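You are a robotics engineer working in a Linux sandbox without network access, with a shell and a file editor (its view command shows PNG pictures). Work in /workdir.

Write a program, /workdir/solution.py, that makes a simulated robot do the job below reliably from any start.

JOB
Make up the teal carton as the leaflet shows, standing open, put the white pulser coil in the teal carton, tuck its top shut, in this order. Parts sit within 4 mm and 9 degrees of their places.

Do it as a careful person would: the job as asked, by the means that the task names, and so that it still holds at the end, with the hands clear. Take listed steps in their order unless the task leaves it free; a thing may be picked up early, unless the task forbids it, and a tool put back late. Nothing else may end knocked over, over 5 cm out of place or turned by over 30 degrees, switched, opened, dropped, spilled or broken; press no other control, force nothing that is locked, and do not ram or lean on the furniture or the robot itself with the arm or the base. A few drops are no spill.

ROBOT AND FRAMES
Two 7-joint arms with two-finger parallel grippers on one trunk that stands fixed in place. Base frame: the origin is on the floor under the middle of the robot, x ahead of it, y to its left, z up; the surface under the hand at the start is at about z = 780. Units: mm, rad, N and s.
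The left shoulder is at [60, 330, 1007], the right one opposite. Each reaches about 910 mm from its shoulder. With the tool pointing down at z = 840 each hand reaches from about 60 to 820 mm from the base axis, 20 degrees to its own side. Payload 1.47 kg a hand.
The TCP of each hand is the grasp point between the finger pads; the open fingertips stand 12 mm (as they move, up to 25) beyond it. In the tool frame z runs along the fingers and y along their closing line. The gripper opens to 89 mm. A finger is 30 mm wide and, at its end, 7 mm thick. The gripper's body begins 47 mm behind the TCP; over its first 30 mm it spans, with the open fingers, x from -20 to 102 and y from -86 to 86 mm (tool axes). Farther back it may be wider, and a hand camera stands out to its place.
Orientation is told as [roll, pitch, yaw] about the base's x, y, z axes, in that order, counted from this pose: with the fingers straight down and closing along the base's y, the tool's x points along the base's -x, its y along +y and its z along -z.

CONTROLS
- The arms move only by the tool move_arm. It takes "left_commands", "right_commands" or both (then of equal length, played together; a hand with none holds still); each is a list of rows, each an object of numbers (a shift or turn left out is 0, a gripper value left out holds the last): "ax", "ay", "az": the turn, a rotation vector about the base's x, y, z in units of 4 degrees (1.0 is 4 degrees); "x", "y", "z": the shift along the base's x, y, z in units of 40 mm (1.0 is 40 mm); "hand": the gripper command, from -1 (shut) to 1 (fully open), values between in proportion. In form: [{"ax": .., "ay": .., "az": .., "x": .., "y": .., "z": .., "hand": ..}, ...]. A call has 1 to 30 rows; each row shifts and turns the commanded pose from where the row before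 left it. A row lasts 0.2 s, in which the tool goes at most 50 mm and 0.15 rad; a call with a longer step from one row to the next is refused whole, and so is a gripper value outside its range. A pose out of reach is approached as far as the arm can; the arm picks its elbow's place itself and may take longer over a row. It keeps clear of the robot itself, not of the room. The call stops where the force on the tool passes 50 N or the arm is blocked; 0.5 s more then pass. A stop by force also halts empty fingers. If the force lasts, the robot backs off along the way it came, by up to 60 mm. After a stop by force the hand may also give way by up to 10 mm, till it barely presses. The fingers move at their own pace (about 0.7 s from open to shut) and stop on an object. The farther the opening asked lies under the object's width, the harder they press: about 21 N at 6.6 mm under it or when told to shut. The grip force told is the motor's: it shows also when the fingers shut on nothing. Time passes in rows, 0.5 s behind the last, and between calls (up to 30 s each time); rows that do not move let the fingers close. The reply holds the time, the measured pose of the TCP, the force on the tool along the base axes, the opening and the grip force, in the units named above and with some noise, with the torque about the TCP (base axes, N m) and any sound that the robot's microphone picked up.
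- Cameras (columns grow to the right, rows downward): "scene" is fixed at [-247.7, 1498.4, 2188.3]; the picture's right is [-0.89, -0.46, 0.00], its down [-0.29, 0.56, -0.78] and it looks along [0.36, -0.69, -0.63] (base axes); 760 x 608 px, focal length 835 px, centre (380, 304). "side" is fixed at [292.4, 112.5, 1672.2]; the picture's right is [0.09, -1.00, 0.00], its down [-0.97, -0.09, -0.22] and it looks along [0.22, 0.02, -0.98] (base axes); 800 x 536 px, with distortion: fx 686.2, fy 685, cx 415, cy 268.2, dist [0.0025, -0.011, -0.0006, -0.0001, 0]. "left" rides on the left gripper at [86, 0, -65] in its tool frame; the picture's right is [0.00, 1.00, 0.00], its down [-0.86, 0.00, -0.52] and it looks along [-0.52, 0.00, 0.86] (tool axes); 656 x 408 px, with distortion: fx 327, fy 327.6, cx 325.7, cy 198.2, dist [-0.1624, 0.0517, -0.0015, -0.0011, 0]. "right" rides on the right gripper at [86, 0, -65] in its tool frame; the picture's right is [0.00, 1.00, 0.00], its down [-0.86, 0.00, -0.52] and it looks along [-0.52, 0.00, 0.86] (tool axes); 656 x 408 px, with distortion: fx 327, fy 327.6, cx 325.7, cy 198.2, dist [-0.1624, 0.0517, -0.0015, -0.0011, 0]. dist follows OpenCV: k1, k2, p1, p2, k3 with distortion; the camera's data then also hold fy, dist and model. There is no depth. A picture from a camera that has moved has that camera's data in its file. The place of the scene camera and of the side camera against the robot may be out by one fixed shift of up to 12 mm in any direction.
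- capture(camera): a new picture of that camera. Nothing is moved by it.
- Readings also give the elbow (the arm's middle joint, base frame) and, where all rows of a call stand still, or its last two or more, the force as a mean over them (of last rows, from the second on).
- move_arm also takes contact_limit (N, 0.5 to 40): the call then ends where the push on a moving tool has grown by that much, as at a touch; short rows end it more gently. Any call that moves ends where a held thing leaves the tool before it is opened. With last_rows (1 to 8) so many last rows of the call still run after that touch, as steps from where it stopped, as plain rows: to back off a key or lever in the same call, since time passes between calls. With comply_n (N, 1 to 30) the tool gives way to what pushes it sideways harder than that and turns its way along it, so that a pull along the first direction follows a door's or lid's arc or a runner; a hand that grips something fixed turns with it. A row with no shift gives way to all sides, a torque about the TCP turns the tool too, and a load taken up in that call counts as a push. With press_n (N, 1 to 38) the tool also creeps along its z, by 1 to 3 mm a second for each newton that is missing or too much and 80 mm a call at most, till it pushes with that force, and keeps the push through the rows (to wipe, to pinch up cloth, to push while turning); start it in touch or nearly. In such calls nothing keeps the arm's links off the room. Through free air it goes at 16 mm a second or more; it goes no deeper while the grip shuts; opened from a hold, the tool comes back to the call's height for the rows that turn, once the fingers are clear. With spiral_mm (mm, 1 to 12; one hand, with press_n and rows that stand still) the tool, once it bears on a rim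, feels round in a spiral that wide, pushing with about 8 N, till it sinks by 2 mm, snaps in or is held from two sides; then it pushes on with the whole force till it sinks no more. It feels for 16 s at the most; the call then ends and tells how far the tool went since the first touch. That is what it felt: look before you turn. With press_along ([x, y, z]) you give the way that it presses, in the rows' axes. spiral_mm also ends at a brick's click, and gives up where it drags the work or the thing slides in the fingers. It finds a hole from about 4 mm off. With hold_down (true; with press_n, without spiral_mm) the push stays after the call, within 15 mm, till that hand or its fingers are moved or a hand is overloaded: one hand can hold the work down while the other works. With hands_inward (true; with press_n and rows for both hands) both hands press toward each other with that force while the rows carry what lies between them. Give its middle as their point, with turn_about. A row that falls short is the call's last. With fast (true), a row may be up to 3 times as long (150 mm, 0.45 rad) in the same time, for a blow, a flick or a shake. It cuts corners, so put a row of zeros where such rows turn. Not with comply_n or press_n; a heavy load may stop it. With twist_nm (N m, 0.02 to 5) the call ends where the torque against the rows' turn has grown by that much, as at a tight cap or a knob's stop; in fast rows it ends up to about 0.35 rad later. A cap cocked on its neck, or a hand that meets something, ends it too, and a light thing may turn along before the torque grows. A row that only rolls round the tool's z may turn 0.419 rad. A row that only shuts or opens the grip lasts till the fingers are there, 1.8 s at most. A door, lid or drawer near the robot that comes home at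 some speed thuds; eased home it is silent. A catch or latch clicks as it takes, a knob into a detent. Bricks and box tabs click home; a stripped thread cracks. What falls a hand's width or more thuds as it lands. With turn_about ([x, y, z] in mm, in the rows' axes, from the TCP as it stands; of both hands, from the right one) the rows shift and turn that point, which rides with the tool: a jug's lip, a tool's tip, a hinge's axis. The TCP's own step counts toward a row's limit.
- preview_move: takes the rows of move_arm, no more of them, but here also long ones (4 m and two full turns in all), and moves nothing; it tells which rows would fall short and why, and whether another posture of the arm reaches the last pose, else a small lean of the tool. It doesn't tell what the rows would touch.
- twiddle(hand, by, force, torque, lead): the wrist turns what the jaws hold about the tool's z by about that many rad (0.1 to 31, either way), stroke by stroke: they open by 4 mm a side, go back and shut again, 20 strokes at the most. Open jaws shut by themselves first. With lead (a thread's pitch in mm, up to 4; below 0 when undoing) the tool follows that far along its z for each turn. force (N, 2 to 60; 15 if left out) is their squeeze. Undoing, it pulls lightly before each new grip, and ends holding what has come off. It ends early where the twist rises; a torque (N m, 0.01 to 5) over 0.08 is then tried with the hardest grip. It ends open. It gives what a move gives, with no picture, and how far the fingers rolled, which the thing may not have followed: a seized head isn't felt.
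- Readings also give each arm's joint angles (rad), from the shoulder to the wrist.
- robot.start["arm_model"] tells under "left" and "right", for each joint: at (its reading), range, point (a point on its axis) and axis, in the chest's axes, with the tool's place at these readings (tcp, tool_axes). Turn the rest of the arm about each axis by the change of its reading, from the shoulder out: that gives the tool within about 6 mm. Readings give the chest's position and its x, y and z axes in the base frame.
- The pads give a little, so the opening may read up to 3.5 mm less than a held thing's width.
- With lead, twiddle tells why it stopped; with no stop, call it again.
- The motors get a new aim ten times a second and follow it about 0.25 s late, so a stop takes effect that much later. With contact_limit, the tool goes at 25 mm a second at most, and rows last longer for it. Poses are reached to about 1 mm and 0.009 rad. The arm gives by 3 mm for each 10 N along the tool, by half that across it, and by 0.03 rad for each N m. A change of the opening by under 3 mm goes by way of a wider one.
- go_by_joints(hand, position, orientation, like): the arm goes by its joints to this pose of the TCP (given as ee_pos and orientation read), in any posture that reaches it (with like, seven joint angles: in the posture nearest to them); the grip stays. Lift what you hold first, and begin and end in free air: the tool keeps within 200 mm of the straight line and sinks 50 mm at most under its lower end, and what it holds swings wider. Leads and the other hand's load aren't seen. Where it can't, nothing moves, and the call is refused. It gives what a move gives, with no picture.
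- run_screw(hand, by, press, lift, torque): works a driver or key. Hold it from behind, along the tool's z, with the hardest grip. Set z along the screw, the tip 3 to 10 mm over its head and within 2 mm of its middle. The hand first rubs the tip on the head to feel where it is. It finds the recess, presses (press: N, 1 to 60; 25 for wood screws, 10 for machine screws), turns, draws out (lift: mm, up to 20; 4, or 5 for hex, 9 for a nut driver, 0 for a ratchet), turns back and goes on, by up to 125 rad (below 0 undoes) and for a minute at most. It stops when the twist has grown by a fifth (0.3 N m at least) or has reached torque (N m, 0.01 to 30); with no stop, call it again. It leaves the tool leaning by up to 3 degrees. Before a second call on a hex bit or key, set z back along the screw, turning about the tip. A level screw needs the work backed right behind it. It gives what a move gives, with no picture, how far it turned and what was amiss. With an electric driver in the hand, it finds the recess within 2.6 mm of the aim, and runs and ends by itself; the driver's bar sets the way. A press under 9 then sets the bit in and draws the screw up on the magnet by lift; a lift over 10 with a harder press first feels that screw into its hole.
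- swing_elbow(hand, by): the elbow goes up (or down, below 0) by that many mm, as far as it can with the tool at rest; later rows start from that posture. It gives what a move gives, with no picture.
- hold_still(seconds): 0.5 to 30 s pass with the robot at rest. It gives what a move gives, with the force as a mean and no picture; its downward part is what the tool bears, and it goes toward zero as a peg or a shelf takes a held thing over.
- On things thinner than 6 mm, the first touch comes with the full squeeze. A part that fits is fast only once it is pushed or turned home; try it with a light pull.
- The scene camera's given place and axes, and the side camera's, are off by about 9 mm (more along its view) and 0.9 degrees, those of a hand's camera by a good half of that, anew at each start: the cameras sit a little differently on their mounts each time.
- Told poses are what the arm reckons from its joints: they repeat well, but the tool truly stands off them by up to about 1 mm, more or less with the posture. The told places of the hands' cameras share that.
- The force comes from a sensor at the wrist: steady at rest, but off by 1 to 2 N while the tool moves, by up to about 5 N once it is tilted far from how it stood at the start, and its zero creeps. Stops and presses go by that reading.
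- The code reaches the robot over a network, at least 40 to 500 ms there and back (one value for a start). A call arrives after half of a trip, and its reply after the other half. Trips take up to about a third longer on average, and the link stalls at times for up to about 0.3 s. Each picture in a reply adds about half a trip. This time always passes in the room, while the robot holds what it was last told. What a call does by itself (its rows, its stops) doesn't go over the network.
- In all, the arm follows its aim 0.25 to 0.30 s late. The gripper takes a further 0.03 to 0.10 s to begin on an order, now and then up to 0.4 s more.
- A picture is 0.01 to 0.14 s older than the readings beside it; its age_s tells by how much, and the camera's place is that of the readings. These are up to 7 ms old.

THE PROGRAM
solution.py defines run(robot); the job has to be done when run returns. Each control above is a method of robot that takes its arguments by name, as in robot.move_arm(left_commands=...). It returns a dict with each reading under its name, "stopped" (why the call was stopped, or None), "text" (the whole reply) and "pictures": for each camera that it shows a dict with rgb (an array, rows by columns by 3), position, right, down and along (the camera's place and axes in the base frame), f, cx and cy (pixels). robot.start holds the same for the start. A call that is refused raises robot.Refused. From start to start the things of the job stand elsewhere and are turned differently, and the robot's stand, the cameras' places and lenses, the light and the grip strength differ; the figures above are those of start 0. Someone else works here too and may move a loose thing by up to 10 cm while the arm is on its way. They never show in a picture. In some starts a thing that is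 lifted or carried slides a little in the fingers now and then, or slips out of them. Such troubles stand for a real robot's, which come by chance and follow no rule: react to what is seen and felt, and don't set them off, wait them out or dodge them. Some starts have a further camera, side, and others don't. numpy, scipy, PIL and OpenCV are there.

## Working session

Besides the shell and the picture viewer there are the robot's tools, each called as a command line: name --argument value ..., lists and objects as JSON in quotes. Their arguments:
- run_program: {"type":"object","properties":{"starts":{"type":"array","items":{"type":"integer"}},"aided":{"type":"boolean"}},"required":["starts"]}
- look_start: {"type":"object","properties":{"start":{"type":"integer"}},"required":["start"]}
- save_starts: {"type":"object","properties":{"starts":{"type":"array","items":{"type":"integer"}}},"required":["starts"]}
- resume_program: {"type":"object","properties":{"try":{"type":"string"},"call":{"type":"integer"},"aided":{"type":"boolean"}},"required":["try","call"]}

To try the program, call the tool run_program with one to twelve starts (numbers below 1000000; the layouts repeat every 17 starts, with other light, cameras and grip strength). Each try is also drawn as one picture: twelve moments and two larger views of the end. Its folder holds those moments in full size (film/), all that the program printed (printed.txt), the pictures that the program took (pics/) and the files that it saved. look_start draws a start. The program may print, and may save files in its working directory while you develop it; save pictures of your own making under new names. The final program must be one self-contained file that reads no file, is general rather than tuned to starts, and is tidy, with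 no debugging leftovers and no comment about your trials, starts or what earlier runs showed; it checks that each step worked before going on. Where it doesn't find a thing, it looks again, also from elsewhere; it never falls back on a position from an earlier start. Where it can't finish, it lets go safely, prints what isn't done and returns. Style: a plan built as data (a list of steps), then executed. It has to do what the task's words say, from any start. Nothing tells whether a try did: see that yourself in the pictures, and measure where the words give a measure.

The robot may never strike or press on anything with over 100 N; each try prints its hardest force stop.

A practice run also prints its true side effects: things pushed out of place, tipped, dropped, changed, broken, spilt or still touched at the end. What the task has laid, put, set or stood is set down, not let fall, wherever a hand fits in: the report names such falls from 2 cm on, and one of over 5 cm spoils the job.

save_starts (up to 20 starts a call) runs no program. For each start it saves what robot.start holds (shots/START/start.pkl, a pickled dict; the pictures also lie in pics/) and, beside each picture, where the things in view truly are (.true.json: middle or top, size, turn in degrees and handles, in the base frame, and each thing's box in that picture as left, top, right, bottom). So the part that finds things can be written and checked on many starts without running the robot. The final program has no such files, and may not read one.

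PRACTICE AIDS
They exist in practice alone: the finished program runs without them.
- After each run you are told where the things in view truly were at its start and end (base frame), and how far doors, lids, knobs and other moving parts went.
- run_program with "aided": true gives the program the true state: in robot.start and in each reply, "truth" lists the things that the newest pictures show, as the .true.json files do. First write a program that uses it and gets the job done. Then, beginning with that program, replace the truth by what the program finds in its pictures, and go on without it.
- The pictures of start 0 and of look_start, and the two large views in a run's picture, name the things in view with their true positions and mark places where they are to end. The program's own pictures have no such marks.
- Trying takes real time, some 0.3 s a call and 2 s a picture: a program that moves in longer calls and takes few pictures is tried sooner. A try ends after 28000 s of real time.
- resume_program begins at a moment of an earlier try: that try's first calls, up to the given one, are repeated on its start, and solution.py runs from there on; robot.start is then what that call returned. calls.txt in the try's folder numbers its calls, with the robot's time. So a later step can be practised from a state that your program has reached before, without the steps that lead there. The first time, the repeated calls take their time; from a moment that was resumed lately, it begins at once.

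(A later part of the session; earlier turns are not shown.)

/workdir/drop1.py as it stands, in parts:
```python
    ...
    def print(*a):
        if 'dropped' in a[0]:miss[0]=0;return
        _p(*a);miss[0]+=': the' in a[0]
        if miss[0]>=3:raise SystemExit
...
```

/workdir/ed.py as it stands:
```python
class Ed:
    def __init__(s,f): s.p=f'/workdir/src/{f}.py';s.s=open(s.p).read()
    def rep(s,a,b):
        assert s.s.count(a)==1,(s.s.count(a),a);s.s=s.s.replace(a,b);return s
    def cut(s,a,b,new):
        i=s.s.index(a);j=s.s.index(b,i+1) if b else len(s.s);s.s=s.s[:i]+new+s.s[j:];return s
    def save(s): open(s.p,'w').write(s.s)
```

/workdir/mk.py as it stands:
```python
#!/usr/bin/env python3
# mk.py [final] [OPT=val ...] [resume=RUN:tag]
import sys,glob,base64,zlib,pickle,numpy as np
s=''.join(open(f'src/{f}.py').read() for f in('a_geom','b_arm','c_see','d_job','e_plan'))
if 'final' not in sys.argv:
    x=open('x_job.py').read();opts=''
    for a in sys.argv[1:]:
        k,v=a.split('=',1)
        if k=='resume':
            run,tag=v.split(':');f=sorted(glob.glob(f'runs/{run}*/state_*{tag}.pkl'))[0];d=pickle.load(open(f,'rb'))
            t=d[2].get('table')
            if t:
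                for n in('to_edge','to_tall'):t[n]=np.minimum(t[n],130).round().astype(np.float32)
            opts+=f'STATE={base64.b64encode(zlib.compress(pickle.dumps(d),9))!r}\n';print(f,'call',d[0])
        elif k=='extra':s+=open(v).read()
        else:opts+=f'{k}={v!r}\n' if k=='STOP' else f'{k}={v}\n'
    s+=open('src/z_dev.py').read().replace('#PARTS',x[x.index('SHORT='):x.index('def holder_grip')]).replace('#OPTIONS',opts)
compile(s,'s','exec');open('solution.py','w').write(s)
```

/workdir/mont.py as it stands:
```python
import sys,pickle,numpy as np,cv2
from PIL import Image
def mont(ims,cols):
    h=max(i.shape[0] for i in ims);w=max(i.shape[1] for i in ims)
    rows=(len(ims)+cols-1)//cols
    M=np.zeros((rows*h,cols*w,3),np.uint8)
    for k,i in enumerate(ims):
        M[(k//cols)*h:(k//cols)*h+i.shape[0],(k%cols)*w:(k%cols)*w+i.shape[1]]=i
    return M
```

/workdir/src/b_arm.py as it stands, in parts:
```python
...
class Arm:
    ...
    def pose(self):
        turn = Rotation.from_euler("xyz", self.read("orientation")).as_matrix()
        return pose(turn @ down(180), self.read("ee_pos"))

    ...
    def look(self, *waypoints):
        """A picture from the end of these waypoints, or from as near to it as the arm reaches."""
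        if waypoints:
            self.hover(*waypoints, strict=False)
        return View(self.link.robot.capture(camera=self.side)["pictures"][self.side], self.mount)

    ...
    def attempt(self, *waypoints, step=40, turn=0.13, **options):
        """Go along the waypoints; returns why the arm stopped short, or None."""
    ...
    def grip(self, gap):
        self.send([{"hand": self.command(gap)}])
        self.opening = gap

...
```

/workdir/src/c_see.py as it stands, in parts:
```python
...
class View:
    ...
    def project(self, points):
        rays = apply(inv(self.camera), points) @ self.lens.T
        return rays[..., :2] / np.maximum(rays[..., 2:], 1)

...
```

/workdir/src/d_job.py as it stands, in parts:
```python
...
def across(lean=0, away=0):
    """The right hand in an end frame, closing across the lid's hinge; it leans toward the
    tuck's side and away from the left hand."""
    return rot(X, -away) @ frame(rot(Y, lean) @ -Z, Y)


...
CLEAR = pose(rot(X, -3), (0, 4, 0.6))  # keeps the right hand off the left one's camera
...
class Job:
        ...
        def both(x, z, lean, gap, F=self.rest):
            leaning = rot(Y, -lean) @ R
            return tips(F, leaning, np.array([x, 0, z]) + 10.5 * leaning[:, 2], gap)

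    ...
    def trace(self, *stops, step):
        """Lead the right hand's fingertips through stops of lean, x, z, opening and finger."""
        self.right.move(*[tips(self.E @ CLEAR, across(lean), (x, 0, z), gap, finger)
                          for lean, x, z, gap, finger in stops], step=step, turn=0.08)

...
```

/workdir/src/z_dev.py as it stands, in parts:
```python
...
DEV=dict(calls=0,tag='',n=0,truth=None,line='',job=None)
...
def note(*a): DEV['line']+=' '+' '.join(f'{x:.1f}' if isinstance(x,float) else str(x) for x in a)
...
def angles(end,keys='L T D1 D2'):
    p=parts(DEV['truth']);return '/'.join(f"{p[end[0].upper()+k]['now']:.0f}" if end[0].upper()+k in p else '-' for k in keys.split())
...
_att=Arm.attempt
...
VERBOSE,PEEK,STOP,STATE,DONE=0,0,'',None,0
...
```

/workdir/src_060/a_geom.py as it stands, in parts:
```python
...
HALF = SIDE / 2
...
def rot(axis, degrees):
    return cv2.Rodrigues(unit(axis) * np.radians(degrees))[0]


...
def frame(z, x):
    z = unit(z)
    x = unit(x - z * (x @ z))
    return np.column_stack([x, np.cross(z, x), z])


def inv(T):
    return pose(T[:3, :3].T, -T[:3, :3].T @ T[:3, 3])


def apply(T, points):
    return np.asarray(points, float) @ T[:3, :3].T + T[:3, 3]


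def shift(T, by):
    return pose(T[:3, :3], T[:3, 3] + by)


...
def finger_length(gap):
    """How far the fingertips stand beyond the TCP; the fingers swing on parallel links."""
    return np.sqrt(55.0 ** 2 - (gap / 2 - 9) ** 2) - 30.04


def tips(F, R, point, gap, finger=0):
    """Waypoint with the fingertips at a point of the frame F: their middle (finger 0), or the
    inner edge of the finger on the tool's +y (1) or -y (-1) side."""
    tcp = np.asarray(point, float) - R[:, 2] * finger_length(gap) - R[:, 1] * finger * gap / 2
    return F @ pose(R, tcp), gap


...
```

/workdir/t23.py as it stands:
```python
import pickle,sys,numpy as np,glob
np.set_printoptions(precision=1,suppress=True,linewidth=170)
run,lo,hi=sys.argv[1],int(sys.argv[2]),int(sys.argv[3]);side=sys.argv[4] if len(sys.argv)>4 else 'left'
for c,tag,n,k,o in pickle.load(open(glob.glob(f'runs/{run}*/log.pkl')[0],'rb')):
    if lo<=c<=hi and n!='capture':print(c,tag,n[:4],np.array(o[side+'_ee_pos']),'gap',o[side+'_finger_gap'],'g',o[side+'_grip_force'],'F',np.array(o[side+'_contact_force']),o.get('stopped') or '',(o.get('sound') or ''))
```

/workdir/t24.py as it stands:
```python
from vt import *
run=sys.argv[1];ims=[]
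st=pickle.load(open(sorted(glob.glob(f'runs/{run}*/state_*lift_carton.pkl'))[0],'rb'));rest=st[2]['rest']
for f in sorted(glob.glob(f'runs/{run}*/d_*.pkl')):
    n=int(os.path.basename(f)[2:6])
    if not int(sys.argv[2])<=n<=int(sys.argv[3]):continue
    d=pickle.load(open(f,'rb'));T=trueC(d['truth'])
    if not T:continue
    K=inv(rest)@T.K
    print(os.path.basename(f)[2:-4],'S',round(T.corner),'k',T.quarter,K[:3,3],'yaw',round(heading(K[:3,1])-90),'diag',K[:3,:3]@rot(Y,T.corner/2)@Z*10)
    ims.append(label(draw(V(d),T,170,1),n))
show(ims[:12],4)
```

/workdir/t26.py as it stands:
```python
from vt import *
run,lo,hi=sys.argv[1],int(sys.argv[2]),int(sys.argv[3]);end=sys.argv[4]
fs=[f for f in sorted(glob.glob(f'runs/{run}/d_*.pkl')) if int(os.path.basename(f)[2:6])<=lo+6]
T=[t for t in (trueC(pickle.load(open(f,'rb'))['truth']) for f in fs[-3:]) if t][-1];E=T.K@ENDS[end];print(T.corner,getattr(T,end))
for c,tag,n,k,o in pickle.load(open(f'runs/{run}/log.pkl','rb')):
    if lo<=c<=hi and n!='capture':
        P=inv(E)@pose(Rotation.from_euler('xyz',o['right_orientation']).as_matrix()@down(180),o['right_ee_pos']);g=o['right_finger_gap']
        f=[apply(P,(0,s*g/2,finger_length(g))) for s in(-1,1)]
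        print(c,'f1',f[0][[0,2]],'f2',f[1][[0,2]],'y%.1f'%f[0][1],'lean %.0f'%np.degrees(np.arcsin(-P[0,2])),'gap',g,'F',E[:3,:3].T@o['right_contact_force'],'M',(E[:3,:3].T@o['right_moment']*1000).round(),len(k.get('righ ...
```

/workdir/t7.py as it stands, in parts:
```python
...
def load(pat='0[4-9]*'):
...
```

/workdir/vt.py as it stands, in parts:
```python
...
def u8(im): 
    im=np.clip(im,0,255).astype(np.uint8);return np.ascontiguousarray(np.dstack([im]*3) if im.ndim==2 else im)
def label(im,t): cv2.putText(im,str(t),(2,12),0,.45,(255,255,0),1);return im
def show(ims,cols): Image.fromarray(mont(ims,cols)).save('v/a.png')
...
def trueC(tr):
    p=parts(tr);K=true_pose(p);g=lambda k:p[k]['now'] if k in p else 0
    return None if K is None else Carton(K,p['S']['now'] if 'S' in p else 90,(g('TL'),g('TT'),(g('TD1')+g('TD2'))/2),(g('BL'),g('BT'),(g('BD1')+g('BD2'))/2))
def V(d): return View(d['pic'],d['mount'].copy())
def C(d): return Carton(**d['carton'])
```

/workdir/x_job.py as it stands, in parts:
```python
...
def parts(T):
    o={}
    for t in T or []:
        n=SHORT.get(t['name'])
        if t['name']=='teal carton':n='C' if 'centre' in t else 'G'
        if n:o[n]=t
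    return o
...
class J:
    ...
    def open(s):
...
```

```bash
cd /workdir && cat > probe.py <<'E'


def hook():
    global execute
    def execute(job,*a):
        for arm in (job.left,job.right):arm.look()
        print('top',angles('top'),'bottom',angles('bottom'),'S',parts(DEV['truth']).get('S',{}).get('now'))
E
./mk.py extra=probe.py resume=065_start22:tuckb
```

```text
runs/065_start22/state_0079_tuckb.pkl call 79
```

resume_program --try "065_start22" --call 87 --aided true

```text
start 22: the program ran to its end; ended at 137 s after 2 calls; force stops 0; side effects: teal carton is still touched; teal carton  back is still touched; teal carton  base flap a is still touched; teal carton  base flap b is still touched; teal carton  base lid is still touched; picture: runs/066_start22/film.png
truly, at the start (base frame, mm): white pulser coil middle [491.0, 32.0, 790.0], turned 44.0 degrees; teal carton top [547.0, 83.0, 819.0], turned -178.0 degrees; back box flap middle [565.0, -294.0, 915.0], turned to -18.0 degrees (shut 90.0, open -18.0); top tuck middle [500.0, 175.0, 802.0], turned to 0.0 degrees (shut 90.0, open 0.0); top lid middle [501.0, 147.0, 802.0], turned to 0.0 degrees (shut 90.0, open 0.0); top far-side dust flap middle [544.0, 136.0, 800.0], turned to 0.0 degrees (shut 90.0, open 0.0); carton panel middle [502.0, 103.0, 802.0], turned to 6.0 degrees (shut 0.0, open 90.0); bottom tuck middle [548.0, 32.0, 796.0], turned to -0.0 degrees (shut 90.0, open 0.0); side panel middle [502.0, 103.0, 799.0], turned to 6.0 degrees (shut 0.0, open 90.0); bottom label-side dust flap middle [502.0, 70.0, 799.0], turned to -0.0 degrees (shut 90.0, open 0.0); sealed carton middle [495.0, -333.0, 850.0], turned 0.0 degrees; left box flap middle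 [456.0, -380.0, 912.0], turned to -18.0 degrees (shut 90.0, open -18.0); carton panel middle [546.0, 104.0, 800.0], turned to 6.0 degrees (shut 0.0, open 90.0); bottom lid middle [547.0, 59.0, 796.0], turned to -0.0 degrees (shut 90.0, open 0.0); sealed carton middle [542.0, -333.0, 850.0], turned 0.0 degrees; blank rest middle [527.0, 103.0, 789.0], turned -88.0 degrees
truly, at the end (base frame, mm): teal carton middle [571.0, -110.0, 948.0], turned -99.0 degrees; white pulser coil middle [491.0, 32.0, 790.0], turned 44.0 degrees; teal carton top [549.0, -106.0, 969.0], turned -99.0 degrees; carton panel middle [553.0, -84.0, 948.0], turned to 89.9 degrees (shut 0.0, open 90.0); bottom tuck middle [553.0, -106.0, 1012.0], turned to 80.0 degrees (shut 90.0, open 0.0); bottom lid middle [565.0, -108.0, 992.0], turned to 15.5 degrees (shut 90.0, open 0.0); carton panel middle [527.0, -103.0, 948.0], turned to 89.8 degrees (shut 0.0, open 90.0); bottom far-side dust flap middle [552.0, -93.0, 977.0], turned to 52.0 degrees (shut 90.0, open 0.0); bottom label-side dust flap middle [546.0, -117.0, 969.0], turned to 96.9 degrees (shut 90.0, open 0.0); top far-side dust flap middle [552.0, -85.0, 916.0], turned to 0.0 degrees (shut 90.0, open 0.0); side panel middle [546.0, -129.0, 949.0], turned to 89.9 degrees (shut 0.0, open 90.0); top label-side dust flap middle [547.0, -129.0, 916.0], turned to -0.0 degrees (shut 90.0, open 0.0); top lid middle [527.0, -104.0, 904.0], turned to 0.3 degrees (shut 90.0, open 0.0); top tuck middle [528.0, -104.0, 876.0], turned to 0.0 degrees (shut 90.0, open 0.0); back box flap middle [565.0, -294.0, 915.0], turned to -18.0 degrees (shut 90.0, open -18.0); carton leaflet middle [742.0, -26.0, 913.0], turned -88.0 degrees
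truly, parts that move: back box flap turns from 90 (shut) to -18 (open) degrees: -18 at the start, -18 to -18 on the way, -18 at the end; top tuck turns from 90 (shut) to 0 (open) degrees: 0 at the start, 0 to 0 on the way, 0 at the end; top lid turns from 90 (shut) to 0 (open) degrees: 0 at the start, 0 to 0.3 on the way, 0.3 at the end; top far-side dust flap turns from 90 (shut) to 0 (open) degrees: 0 at the start, 0 to 0 on the way, 0 at the end; carton panel turns from 0 (shut) to 90 (open) degrees: 6 at the start, 6 to 6 on the way, 6 at the end; bottom tuck turns from 90 (shut) to 0 (open) degrees: -0 at the start, -0 to 80 on the way, 80 at the end; side panel turns from 0 (shut) to 90 (open) degrees: 6 at the start, 6 to 134.1 on the way, 89.9 at the end; bottom label-side dust flap turns from 90 (shut) to 0 (open) degrees: -0 at the start, -0 to 96.9 on the way, 96.9 at the end
top 0/0/0/-0 bottom 16/80/52/97 S 89.8
calls 81 t 136
```

```bash
cd /workdir && cat > t27.py <<'E'
from vt import *
ims=[];half=int(os.environ.get('H',150));sc=float(os.environ.get('S',1.5))
for a in sys.argv[1:]:
    run,ns=a.split(':')
    for n in ns.split(','):
        d=pickle.load(open(glob.glob(f'runs/{run}*/d_{int(n):04d}_*.pkl')[0],'rb'));v=V(d);T=trueC(d['truth']) or C(d)
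        m=np.clip(v.project(T.K[:3,3]+(0,0,15)).round().astype(int),0,np.array(v.size)-1);im=cv2.copyMakeBorder(u8(v.rgb),half,half,half,half,0)
        ims.append(label(cv2.resize(im[m[1]:m[1]+2*half,m[0]:m[0]+2*half],None,fx=sc,fy=sc,interpolation=cv2.INTER_CUBIC),f'{run[-2:]}:{n}'))
show(ims,min(len(ims),int(os.environ.get('C',3))))
E
ls runs/066*/; H=130 S=2 python3 t27.py 066_start22:80,81
```

```text
calls.txt
d_0080_.pkl
d_0081_.pkl
film
film.png
log.pkl
pics
printed.txt
solution.py
```

View /workdir/v/a.png

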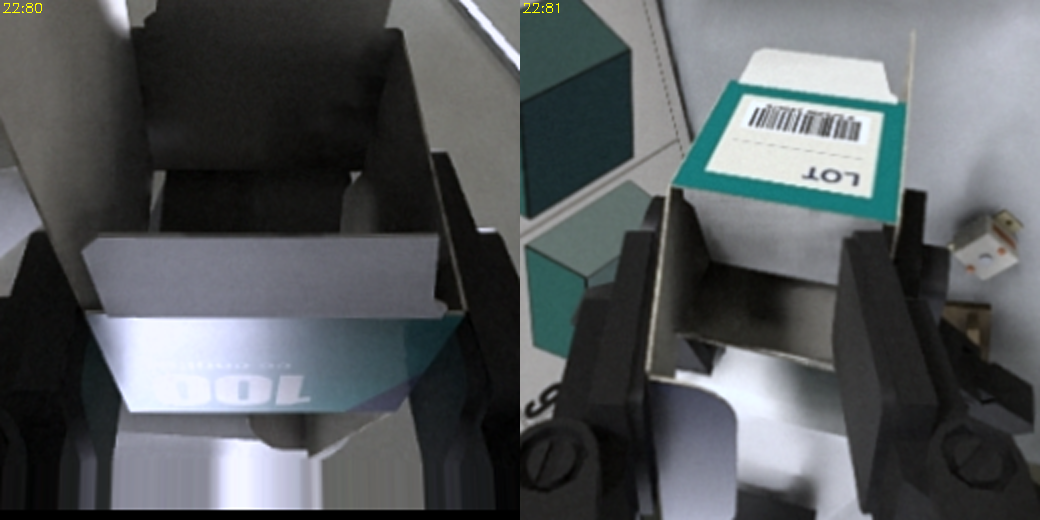

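```bash
cd /workdir && grep -A3 tuckt runs/060_start0/printed.txt | cut -c1-260; n=$(grep -m1 tuckt runs/060_start0/printed.txt | cut -d' ' -f1); python3 t26.py 060_start0 $((n+1)) $((n+10)) top; for r in 18:183 20:249 21:244 22:189 24:181 25:181 ; do python3 t26.py 065_start${r%:*} $((${r#*:}+1)) $((${r#*:}+8)) top | sed -n '1p;5,7p' | tr '\n' ' ' | sed 's/f1[^y]*//g;s/lean[^F]*//g'; echo; done
```

```text
183 tuckt: E[0.8,0.1,-0.6] off[0,-2,0,-1] lid-72(-85) M0.66@190 short [474. 139. 856.] -76 [12.  3. 19.] [ 0.6  0.5  0.3  1.7 -0.3  0.7  2.4]
tuck the top shut: the right arm stopped: it fell short
191 tuckt: short [485. 142. 945.] -77 [-11.  -4. -19.] [ 0.6  0.4  0.3  1.7 -0.3  0.9  2.4] E[0.7,0.6,-0.2] off[0,-1,-1,-1] lid-72(-25) 94(92) 94(92) 94(92) 96(92) 97(96) 98(97) 102(101) E[0.6,0.7,0.1] off[0,-2,-1,-1] lid91(90) 90/101/89/-
The coil is in the carton, and the carton is shut.
calls 228 t 369
89.7 (-85.0, 59.4, 78.15)
185 f1 [-1.8 77.1] f2 [ 5.1 77.1] y17.5 lean -0 gap 6.9 F [ 0.3 -0.7 -0.1] M [102.  36. -30.] 3
187 f1 [-74.8  58.4] f2 [11.4 64.1] y8.3 lean -4 gap 86.4 F [-0.1 -0.2 -0. ] M [ 34. -29.  10.] 4
188 f1 [-74.7  58.6] f2 [11.5 64.3] y8.2 lean -4 gap 86.4 F [-0.  -0.2  0.1] M [ 39. -10.  -0.] 1
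189 f1 [-74.8  -1.7] f2 [11.4  4. ] y4.2 lean -4 gap 86.4 F [ 0.2 -0.1  0.7] M [39. 31. 10.] 6
190 f1 [-41.3  33.4] f2 [ 3.9 21.3] y5.5 lean 15 gap 46.8 F [-10.3   0.6  17.6] M [ 23. 665.  11.] 16
191 f1 [-27.3  82.3] f2 [14.1 73.3] y6.2 lean 12 gap 42.4 F [ 0.1 -0.1 -0.1] M [ 24.  15. -10.] 5
193 f1 [-21.9  78.4] f2 [20.5 78.4] y16.8 lean -0 gap 42.4 F [-0.1 -0.5 -0. ] M [ 80. -10.  -0.] 3
86.7 (-80.4, 54.3, 69.69999999999999) 189 y6.0 F [0.5 2.2 1.6] M [ 17. -76. 130.] 7 190 y6.8 F [0.4 0.  0.1] M [ 9. 40.  0.] 18 191 y8.1 F [-2.5  0.3 -0.1] M [14. 27. 20.] 3 
88.8 (-55.8, 56.7, 52.05) 253 y22.7 F [-0.1  6.6  2.9] M [ 37. -52.  10.] 0 254 y-38.9 F [-0.5  0.2  0.1] M [-20. -36.  40.] 7 255 y-39.3 F [-0.6  0.5 -0. ] M [-79. -61.  60.] 3 
88.9 (-63.9, 83.3, 78.2) 250 y3.4 F [ 0.7 -0.3 -0.1] M [  2.  85. -10.] 7 251 y4.4 F [ 0.9  0.1 -0. ] M [  7.  72. -20.] 18 252 y4.2 F [ 0.9 -0.5 -0.1] M [ 48. 121. -40.] 3 
89.4 (-62.0, 61.3, 76.65) 195 y3.3 F [-0.6  0.3 -0.4] M [-58. -89. -20.] 7 196 y4.7 F [-0.   0.3  0.4] M [-55. -38.  -0.] 18 197 y4.7 F [-0.1  0.3  0.4] M [-33. -55.   0.] 3 
91.6 (-63.8, 62.1, 78.15) 187 y4.5 F [0.1 0.3 0.1] M [-29.   8.  10.] 7 188 y5.4 F [-0.3 -0.2 -0.1] M [ 46. -22. -10.] 18 189 y4.6 F [ 0.2 -0.1  0.2] M [ 64.  45. -30.] 3 
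90.3 (-55.5, 68.8, 68.25) 187 y3.8 F [-0.2 -0.2  0.1] M [ 25. -43.  20.] 7 188 y6.7 F [-0.1  0.  -0.2] M [-5. 13. -0.] 18 189 y7.7 F [-2.7 -0.   0.3] M [ 81. -13. -10.] 3 
```

```bash
cd /workdir && for s in 20 21 18; do python3 t23.py 065_start$s 35 39 | cut -c1-110;python3 t24.py 065_start$s 42 43; done; python3 - <<'E'
import glob,pickle
for f in sorted(glob.glob('/workdir/runs/065_start*/log.pkl')):
    print(f[-18:-8],[(c,o['stopped'][:17]) for c,tag,n,k,o in pickle.load(open(f,'rb')) if tag=='open_blank' and o.get('stopped')], [o['text'][o['text'].find('sound'):][:60] for c,tag,n,k,o in pickle.load(open(f,'rb')) if tag=='open_blank' and 'sound' in o.get('text','')])
E
H=170 S=1 C=4 python3 t27.py 065_start20:43,45 065_start21:43,45
```

```text
35 open_blank move [562.6  82.8 850.2] gap 34.9 g 0.5 F [-0.2  0.   0.3]  
36 open_blank move [571.4  87.5 851.5] gap 37.1 g 0.0 F [0.  0.  0.3] stopped in row 3 (left hand): the held t
37 open_blank move [570.5  87.9 847.5] gap 37.1 g 0.1 F [-0.7  0.   0. ]  
38 open_blank hold [570.4  87.7 847.5] gap 37.1 g 0.4 F [-0.3  0.1  0.4]  
39 open_blank move [570.7  87.8 829.8] gap 75.5 g 0.0 F [ 0.  -0.1  0.2]  
0043_lift_carton S 73 k 3 [26.7  2.3 38. ] yaw 0 diag [ 8.  0. -6.]
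35 open_blank move [542.4 219.4 850.1] gap 45.2 g 19.8 F [ 0.2 -0.1 -0.1] stopped in row 2 (left hand): the he
36 open_blank move [542.5 218.3 850.7] gap 45.2 g 19.3 F [-0.1 -0.1 -0.1]  
37 open_blank move [553.1 217.4 851.2] gap 45.2 g 19.3 F [-1.   0.1  5.3]  
38 open_blank hold [553.5 217.3 851.2] gap 45.2 g 20.0 F [-0.6 -0.2  5.2]  
39 open_blank move [552.6 217.4 831.2] gap 75.6 g 0.1 F [-0.1 -0.4 -0.2]  
0043_lift_carton S 64 k 3 [26.5  4.7 36.8] yaw 0 diag [ 8.5 -0.  -5.3]
35 open_blank move [530.1  75.7 850.1] gap 35.6 g 0.2 F [ 0.4  0.  -0.1]  
36 open_blank move [541.4  76.5 847.6] gap 36.3 g 0.1 F [ 0.4  0.  -0.1] stopped in row 4 (left hand): the hel
37 open_blank move [539.8  75.  847.9] gap 36.3 g 0.5 F [ 0.2 -0.5  0. ]  
38 open_blank hold [539.9  75.4 847.7] gap 36.3 g 0.0 F [ 0.1 -0.1  0. ]  
39 open_blank move [540.3  75.1 830.8] gap 75.6 g 0.2 F [ 0.   0.  -0.1]  
0043_lift_carton S 97 k 0 [16.8  3.1 38.7] yaw 0 diag [6.6 0.  7.5]
65_start18 [(36, 'stopped in row 4 ')] []
65_start20 [(36, 'stopped in row 3 ')] []
65_start21 [(35, 'stopped in row 2 ')] []
65_start22 [(36, 'stopped in row 4 ')] []
65_start23 [(36, 'stopped in row 1 ')] []
65_start24 [(36, 'stopped in row 4 ')] []
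65_start25 [(36, 'stopped in row 4 ')] []
65_start26 [(36, 'stopped in row 4 ')] []
```

```bash
cd /workdir && cat > e1.py <<'E'
from ed import Ed
e=Ed('d_job')
e.rep('''        def both(x, z, lean, gap, F=self.rest):
            leaning = rot(Y, -lean) @ R
            return tips(F, leaning, np.array([x, 0, z]) + 10.5 * leaning[:, 2], gap)''','''        def both(x, z, lean, gap):
            leaning = rot(Y, -lean) @ R
            return tips(self.rest, leaning, np.array([x, 0, z]) + 18 * leaning[:, 2], gap)''')
e.rep('''        arm.attempt(both(3, 22, 8, 78, D)[0], both(6, 57, 8, 37), step=35, turn=0.145)
        arm.attempt(both(24, 58.5, 10, 37), both(18.8, 54.6, 22, 37), step=12)''','''        arm.attempt(*[shift(arm.aim, (height - thick / 2) * D[:3, 2]) for height in (28.5, 44.5)])
        arm.attempt(both(24, 58, 10, 37), both(18.8, 54.6, 22, 37), step=12)''')
e.rep('''    def trace(self, *stops, step):''','''    def trace(self, *stops, step, offset=CLEAR):''').rep("tips(self.E @ CLEAR, across(lean), (x, 0, z), gap, finger)","tips(self.E @ offset, across(lean), (x, 0, z), gap, finger)")
e.rep('''ENTRY = 102 ''','''REACHING = pose(rot(X, -8), (0, 1, 0.6))   # the same, with the fingertips over both dust flaps
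ENTRY = 102 ''')
e.cut("        self.trace((-9, -74, 58, 86, -1), step=25)","        self.trace((13, -4, 22","""        self.trace((-9, -74, 58, 86, -1), step=25, offset=REACHING)
        self.right.grip(86)
        self.trace((-9, -74, -7, 86, -1), step=10, offset=REACHING)
        self.trace((-9, -63.5, -7, 79, -1), (-5, -62.8, 1, 79, -1), (-2, -60, 11, 79, -1), (0, -54.5, 19, 71, -1),
                   (0, -43.5, 26, 56, -1), (4, -26, 28, 38, -1), (12, 10, 3.5, 38, 1), step=5, offset=REACHING)
        self.trace((15, 10, 3.5, 26.5, 1), step=2.5, offset=REACHING)
""")
e.save()
Ed('z_dev').rep('''    r=_att(s,*w,**o)
''','''    r=_att(s,*w,**o)
    if DEV['tag']=='open_blank' and s.opening==37 and VERBOSE==0 and PEEK==2:
        s.look();T=trueC(DEV['truth']);rest=DEV['job'].rest
        if T:
            sl=rot(Y,T.corner)@Z;P=apply(T.K,[HALF*(sl+Z),-HALF*(sl+Z),HALF*(sl-Z)]);Q=apply(inv(s.pose),P)
            note(f'S{T.corner:.0f} gap{s.gap:.0f} depth far/near',(finger_length(s.gap)-Q[:2,2]).round(),'C',apply(inv(rest),P[2])[[0,2]])
''').save()
E
python3 e1.py; ./mk.py PEEK=2 STOP=open_blank
```

```text
(no output)
```

run_program --starts '[20,21,12]' --aided true

```text
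start 20: the program ran to its end; ended at 71 s after 43 calls; force stops 0; side effects: none; picture: runs/067_start20/film.png
truly, at the start (base frame, mm): white pulser coil middle [549.0, -71.0, 790.0], turned -19.0 degrees; teal carton top [588.0, 74.0, 819.0], turned -153.0 degrees; back box flap middle [565.0, -244.0, 915.0], turned to -18.0 degrees (shut 90.0, open -18.0); left box flap middle [456.0, -330.0, 912.0], turned to -18.0 degrees (shut 90.0, open -18.0); sealed carton middle [495.0, -283.0, 850.0], turned 0.0 degrees; top tuck middle [507.0, 137.0, 802.0], turned to 0.0 degrees (shut 90.0, open 0.0); sealed carton middle [542.0, -283.0, 850.0], turned 0.0 degrees; top lid middle [520.0, 113.0, 802.0], turned to 0.0 degrees (shut 90.0, open 0.0); sealed carton middle [495.0, -330.0, 850.0], turned 0.0 degrees; bottom label-side dust flap middle [553.0, 43.0, 799.0], turned to -0.0 degrees (shut 90.0, open 0.0); carton panel middle [540.0, 73.0, 802.0], turned to 6.0 degrees (shut 0.0, open 90.0); top far-side dust flap middle [563.0, 121.0, 800.0], turned to 0.0 degrees (shut 90.0, open 0.0); sealed carton middle [588.0, -283.0, 850.0], turned 0.0 degrees; sealed carton middle [542.0, -330.0, 850.0], turned 0.0 degrees; carton panel middle [579.0, 93.0, 800.0], turned to 6.0 degrees (shut 0.0, open 90.0); bottom tuck middle [611.0, 28.0, 796.0], turned to -0.0 degrees (shut 90.0, open 0.0)
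truly, at the end (base frame, mm): teal carton middle [602.0, 106.0, 819.0], turned 27.0 degrees; white pulser coil middle [549.0, -71.0, 790.0], turned -19.0 degrees; teal carton top [591.0, 78.0, 815.0], turned 27.0 degrees; carton panel middle [579.0, 95.0, 841.0], turned to 99.1 degrees (shut 0.0, open 90.0); bottom far-side dust flap middle [594.0, 66.0, 841.0], turned to 0.0 degrees (shut 90.0, open 0.0); top far-side dust flap middle [563.0, 123.0, 841.0], turned to 0.0 degrees (shut 90.0, open 0.0); carton panel middle [562.0, 86.0, 818.0], turned to 99.1 degrees (shut 0.0, open 90.0); top lid middle [542.0, 126.0, 818.0], turned to 0.1 degrees (shut 90.0, open 0.0); side panel middle [585.0, 98.0, 796.0], turned to 99.1 degrees (shut 0.0, open 90.0); bottom lid middle [622.0, 67.0, 819.0], turned to -0.0 degrees (shut 90.0, open 0.0); bottom label-side dust flap middle [599.0, 69.0, 796.0], turned to -0.0 degrees (shut 90.0, open 0.0); top label-side dust flap middle [571.0, 127.0, 796.0], turned to -0.0 degrees (shut 90.0, open 0.0); blank rest middle [562.0, 84.0, 789.0], turned -63.0 degrees; top tuck middle [529.0, 150.0, 818.0], turned to 0.0 degrees (shut 90.0, open 0.0); bottom tuck middle [635.0, 42.0, 819.0], turned to -0.0 degrees (shut 90.0, open 0.0); carton leaflet middle [744.0, 32.0, 913.0], turned -91.0 degrees
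truly, parts that move: back box flap turns from 90 (shut) to -18 (open) degrees: -18 at the start, -18 to -18 on the way, -18 at the end; left box flap turns from 90 (shut) to -18 (open) degrees: -18 at the start, -18 to -18 on the way, -18 at the end; top tuck turns from 90 (shut) to 0 (open) degrees: 0 at the start, 0 to 0 on the way, 0 at the end; top lid turns from 90 (shut) to 0 (open) degrees: 0 at the start, 0 to 0.1 on the way, 0.1 at the end; bottom label-side dust flap turns from 90 (shut) to 0 (open) degrees: -0 at the start, -0 to -0 on the way, -0 at the end; carton panel turns from 0 (shut) to 90 (open) degrees: 6 at the start, 6 to 6 on the way, 6 at the end; top far-side dust flap turns from 90 (shut) to 0 (open) degrees: 0 at the start, 0 to 0 on the way, 0 at the end; carton panel turns from 0 (shut) to 90 (open) degrees: 6 at the start, 6 to 6 on the way, 6 at the end
1 survey: spot [479. 152.] 14 mount [-0.  -5.2  8.5] coil err [0.7 0. ]
28 open_blank: S132 gap39 depth far/near [22. 15.] C [13.7 16.3] S127 gap37 depth far/near [19.  2.] C [51.3 21.3]
calls 43 t 71

start 21: the program ran to its end; ended at 77 s after 43 calls; force stops 0; side effects: none; picture: runs/067_start21/film.png
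truly, at the start (base frame, mm): white pulser coil middle [533.0, 124.0, 790.0], turned 102.0 degrees; teal carton top [558.0, 196.0, 819.0], turned 175.0 degrees; left box flap middle [456.0, -230.0, 912.0], turned to -18.0 degrees (shut 90.0, open -18.0); back box flap middle [565.0, -144.0, 915.0], turned to -18.0 degrees (shut 90.0, open -18.0); sealed carton middle [495.0, -183.0, 850.0], turned 0.0 degrees; top tuck middle [523.0, 293.0, 802.0], turned to 0.0 degrees (shut 90.0, open 0.0); sealed carton middle [542.0, -183.0, 850.0], turned 0.0 degrees; sealed carton middle [495.0, -230.0, 850.0], turned 0.0 degrees; top lid middle [521.0, 265.0, 802.0], turned to 0.0 degrees (shut 90.0, open 0.0); sealed carton middle [542.0, -230.0, 850.0], turned 0.0 degrees; sealed carton middle [588.0, -183.0, 850.0], turned 0.0 degrees; top far-side dust flap middle [562.0, 249.0, 800.0], turned to 0.0 degrees (shut 90.0, open 0.0); sealed carton middle [495.0, -276.0, 850.0], turned 0.0 degrees; carton panel middle [517.0, 221.0, 802.0], turned to 6.0 degrees (shut 0.0, open 90.0); side panel middle [517.0, 221.0, 799.0], turned to 6.0 degrees (shut 0.0, open 90.0); sealed carton middle [588.0, -230.0, 850.0], turned 0.0 degrees
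truly, at the end (base frame, mm): white pulser coil middle [533.0, 124.0, 790.0], turned 102.0 degrees; teal carton top [538.0, 199.0, 815.0], turned 175.0 degrees; carton panel middle [564.0, 217.0, 835.0], turned to 131.5 degrees (shut 0.0, open 90.0); carton panel middle [577.0, 216.0, 821.0], turned to 131.5 degrees (shut 0.0, open 90.0); top lid middle [568.0, 261.0, 835.0], turned to 0.3 degrees (shut 90.0, open 0.0); top far-side dust flap middle [580.0, 248.0, 822.0], turned to 0.0 degrees (shut 90.0, open 0.0); bottom far-side dust flap middle [573.0, 184.0, 820.0], turned to 0.0 degrees (shut 90.0, open 0.0); side panel middle [534.0, 220.0, 808.0], turned to 131.5 degrees (shut 0.0, open 90.0); bottom label-side dust flap middle [532.0, 187.0, 809.0], turned to -0.0 degrees (shut 90.0, open 0.0); top label-side dust flap middle [537.0, 252.0, 807.0], turned to -0.0 degrees (shut 90.0, open 0.0); top tuck middle [571.0, 289.0, 835.0], turned to 0.0 degrees (shut 90.0, open 0.0); blank rest middle [555.0, 217.0, 789.0], turned -95.0 degrees; bottom lid middle [543.0, 174.0, 794.0], turned to -0.1 degrees (shut 90.0, open 0.0); bottom tuck middle [540.0, 147.0, 794.0], turned to -0.0 degrees (shut 90.0, open 0.0); carton leaflet middle [749.0, 135.0, 913.0], turned -90.0 degrees; left box flap middle [456.0, -230.0, 912.0], turned to -18.0 degrees (shut 90.0, open -18.0)
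truly, parts that move: left box flap turns from 90 (shut) to -18 (open) degrees: -18 at the start, -18 to -18 on the way, -18 at the end; back box flap turns from 90 (shut) to -18 (open) degrees: -18 at the start, -18 to -18 on the way, -18 at the end; top tuck turns from 90 (shut) to 0 (open) degrees: 0 at the start, 0 to 0 on the way, 0 at the end; top lid turns from 90 (shut) to 0 (open) degrees: 0 at the start, 0 to 0.3 on the way, 0.3 at the end; top far-side dust flap turns from 90 (shut) to 0 (open) degrees: 0 at the start, 0 to 0 on the way, 0 at the end; carton panel turns from 0 (shut) to 90 (open) degrees: 6 at the start, 6 to 6 on the way, 6 at the end; side panel turns from 0 (shut) to 90 (open) degrees: 6 at the start, 6 to 146.1 on the way, 131.5 at the end; front box flap turns from 90 (shut) to -18 (open) degrees: -18 at the start, -18 to -18 on the way, -18 at the end
1 survey: spot [491.  26.] 23 mount [-3.3  2.6  5.6] coil err [0.7 0. ]
28 open_blank: S131 gap37 depth far/near [10. 17.] C [-2.9 12.5] S146 gap37 depth far/near [ 5. 18.] C [12.2  6.3]
calls 43 t 77

start 12: the program ran to its end; ended at 67 s after 44 calls; force stops 0; side effects: none; picture: runs/067_start12/film.png
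truly, at the start (base frame, mm): white pulser coil middle [489.0, -49.0, 790.0], turned 49.0 degrees; teal carton top [577.0, 66.0, 819.0], turned -156.0 degrees; back box flap middle [565.0, -344.0, 915.0], turned to -18.0 degrees (shut 90.0, open -18.0); top tuck middle [499.0, 132.0, 802.0], turned to 0.0 degrees (shut 90.0, open 0.0); left box flap middle [456.0, -430.0, 912.0], turned to -18.0 degrees (shut 90.0, open -18.0); sealed carton middle [495.0, -383.0, 850.0], turned 0.0 degrees; top lid middle [511.0, 107.0, 802.0], turned to 0.0 degrees (shut 90.0, open 0.0); sealed carton middle [542.0, -383.0, 850.0], turned 0.0 degrees; bottom label-side dust flap middle [541.0, 36.0, 799.0], turned to -0.0 degrees (shut 90.0, open 0.0); carton panel middle [529.0, 66.0, 802.0], turned to 6.0 degrees (shut 0.0, open 90.0); top far-side dust flap middle [555.0, 113.0, 800.0], turned to 0.0 degrees (shut 90.0, open 0.0); side panel middle [529.0, 66.0, 799.0], turned to 6.0 degrees (shut 0.0, open 90.0); bottom tuck middle [599.0, 19.0, 796.0], turned to -0.0 degrees (shut 90.0, open 0.0); sealed carton middle [588.0, -383.0, 850.0], turned 0.0 degrees; sealed carton middle [495.0, -430.0, 850.0], turned 0.0 degrees; bottom lid middle [587.0, 44.0, 796.0], turned to -0.0 degrees (shut 90.0, open 0.0)
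truly, at the end (base frame, mm): teal carton middle [569.0, 87.0, 795.0], turned -155.0 degrees; white pulser coil middle [489.0, -49.0, 790.0], turned 49.0 degrees; teal carton top [569.0, 65.0, 815.0], turned -155.0 degrees; carton panel middle [560.0, 84.0, 839.0], turned to 100.9 degrees (shut 0.0, open 90.0); carton panel middle [583.0, 94.0, 825.0], turned to 100.9 degrees (shut 0.0, open 90.0); top lid middle [542.0, 124.0, 838.0], turned to 1.0 degrees (shut 90.0, open 0.0); bottom far-side dust flap middle [597.0, 65.0, 824.0], turned to 0.0 degrees (shut 90.0, open 0.0); top far-side dust flap middle [570.0, 123.0, 826.0], turned to 0.0 degrees (shut 90.0, open 0.0); side panel middle [546.0, 77.0, 808.0], turned to 100.9 degrees (shut 0.0, open 90.0); bottom label-side dust flap middle [559.0, 47.0, 809.0], turned to -0.0 degrees (shut 90.0, open 0.0); top tuck middle [530.0, 149.0, 838.0], turned to 0.0 degrees (shut 90.0, open 0.0); blank rest middle [574.0, 88.0, 789.0], turned -65.0 degrees; bottom lid middle [587.0, 47.0, 795.0], turned to -0.4 degrees (shut 90.0, open 0.0); bottom tuck middle [599.0, 22.0, 794.0], turned to -0.0 degrees (shut 90.0, open 0.0); carton leaflet middle [742.0, -74.0, 913.0], turned -91.0 degrees; left box flap middle [456.0, -430.0, 912.0], turned to -18.0 degrees (shut 90.0, open -18.0)
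truly, parts that move: back box flap turns from 90 (shut) to -18 (open) degrees: -18 at the start, -18 to -18 on the way, -18 at the end; top tuck turns from 90 (shut) to 0 (open) degrees: 0 at the start, 0 to 0 on the way, 0 at the end; left box flap turns from 90 (shut) to -18 (open) degrees: -18 at the start, -18 to -18 on the way, -18 at the end; top lid turns from 90 (shut) to 0 (open) degrees: 0 at the start, 0 to 1 on the way, 1 at the end; bottom label-side dust flap turns from 90 (shut) to 0 (open) degrees: -0 at the start, -0 to -0 on the way, -0 at the end; carton panel turns from 0 (shut) to 90 (open) degrees: 6 at the start, 6 to 6 on the way, 6 at the end; top far-side dust flap turns from 90 (shut) to 0 (open) degrees: 0 at the start, 0 to 0 on the way, 0 at the end; side panel turns from 0 (shut) to 90 (open) degrees: 6 at the start, 6 to 133.6 on the way, 100.9 at the end
1 survey: spot [ 551. -166.] -8 mount [-1.9 -0.3  1.8] coil err [0.3 0.3]
28 open_blank: S131 gap38 depth far/near [17. 19.] C [ 3.7 16.3] S134 gap35 depth far/near [ 2. 17.] C [20.4  6.3]
calls 44 t 67
```

```bash
cd /workdir
cat > e1.py <<'E'
from ed import Ed
e=Ed('d_job')
e.rep("+ 18 * leaning[:, 2]","+ 10.5 * leaning[:, 2]")
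e.rep('''        arm.attempt(*[shift(arm.aim, (height - thick / 2) * D[:3, 2]) for height in (28.5, 44.5)])
        arm.attempt(both(24, 58, 10, 37), both(18.8, 54.6, 22, 37), step=12)''','''        arm.attempt(shift(arm.aim, (39 - thick / 2) * D[:3, 2] + 8 * D[:3, 0]), both(24, 58, 2, 37), step=45)
        arm.attempt(both(22, 57, 12, 37), both(18.8, 54.6, 22, 37), step=10)''')
e.save()
E
python3 e1.py; ./mk.py PEEK=2 STOP=open_blank
```

```text
(no output)
```

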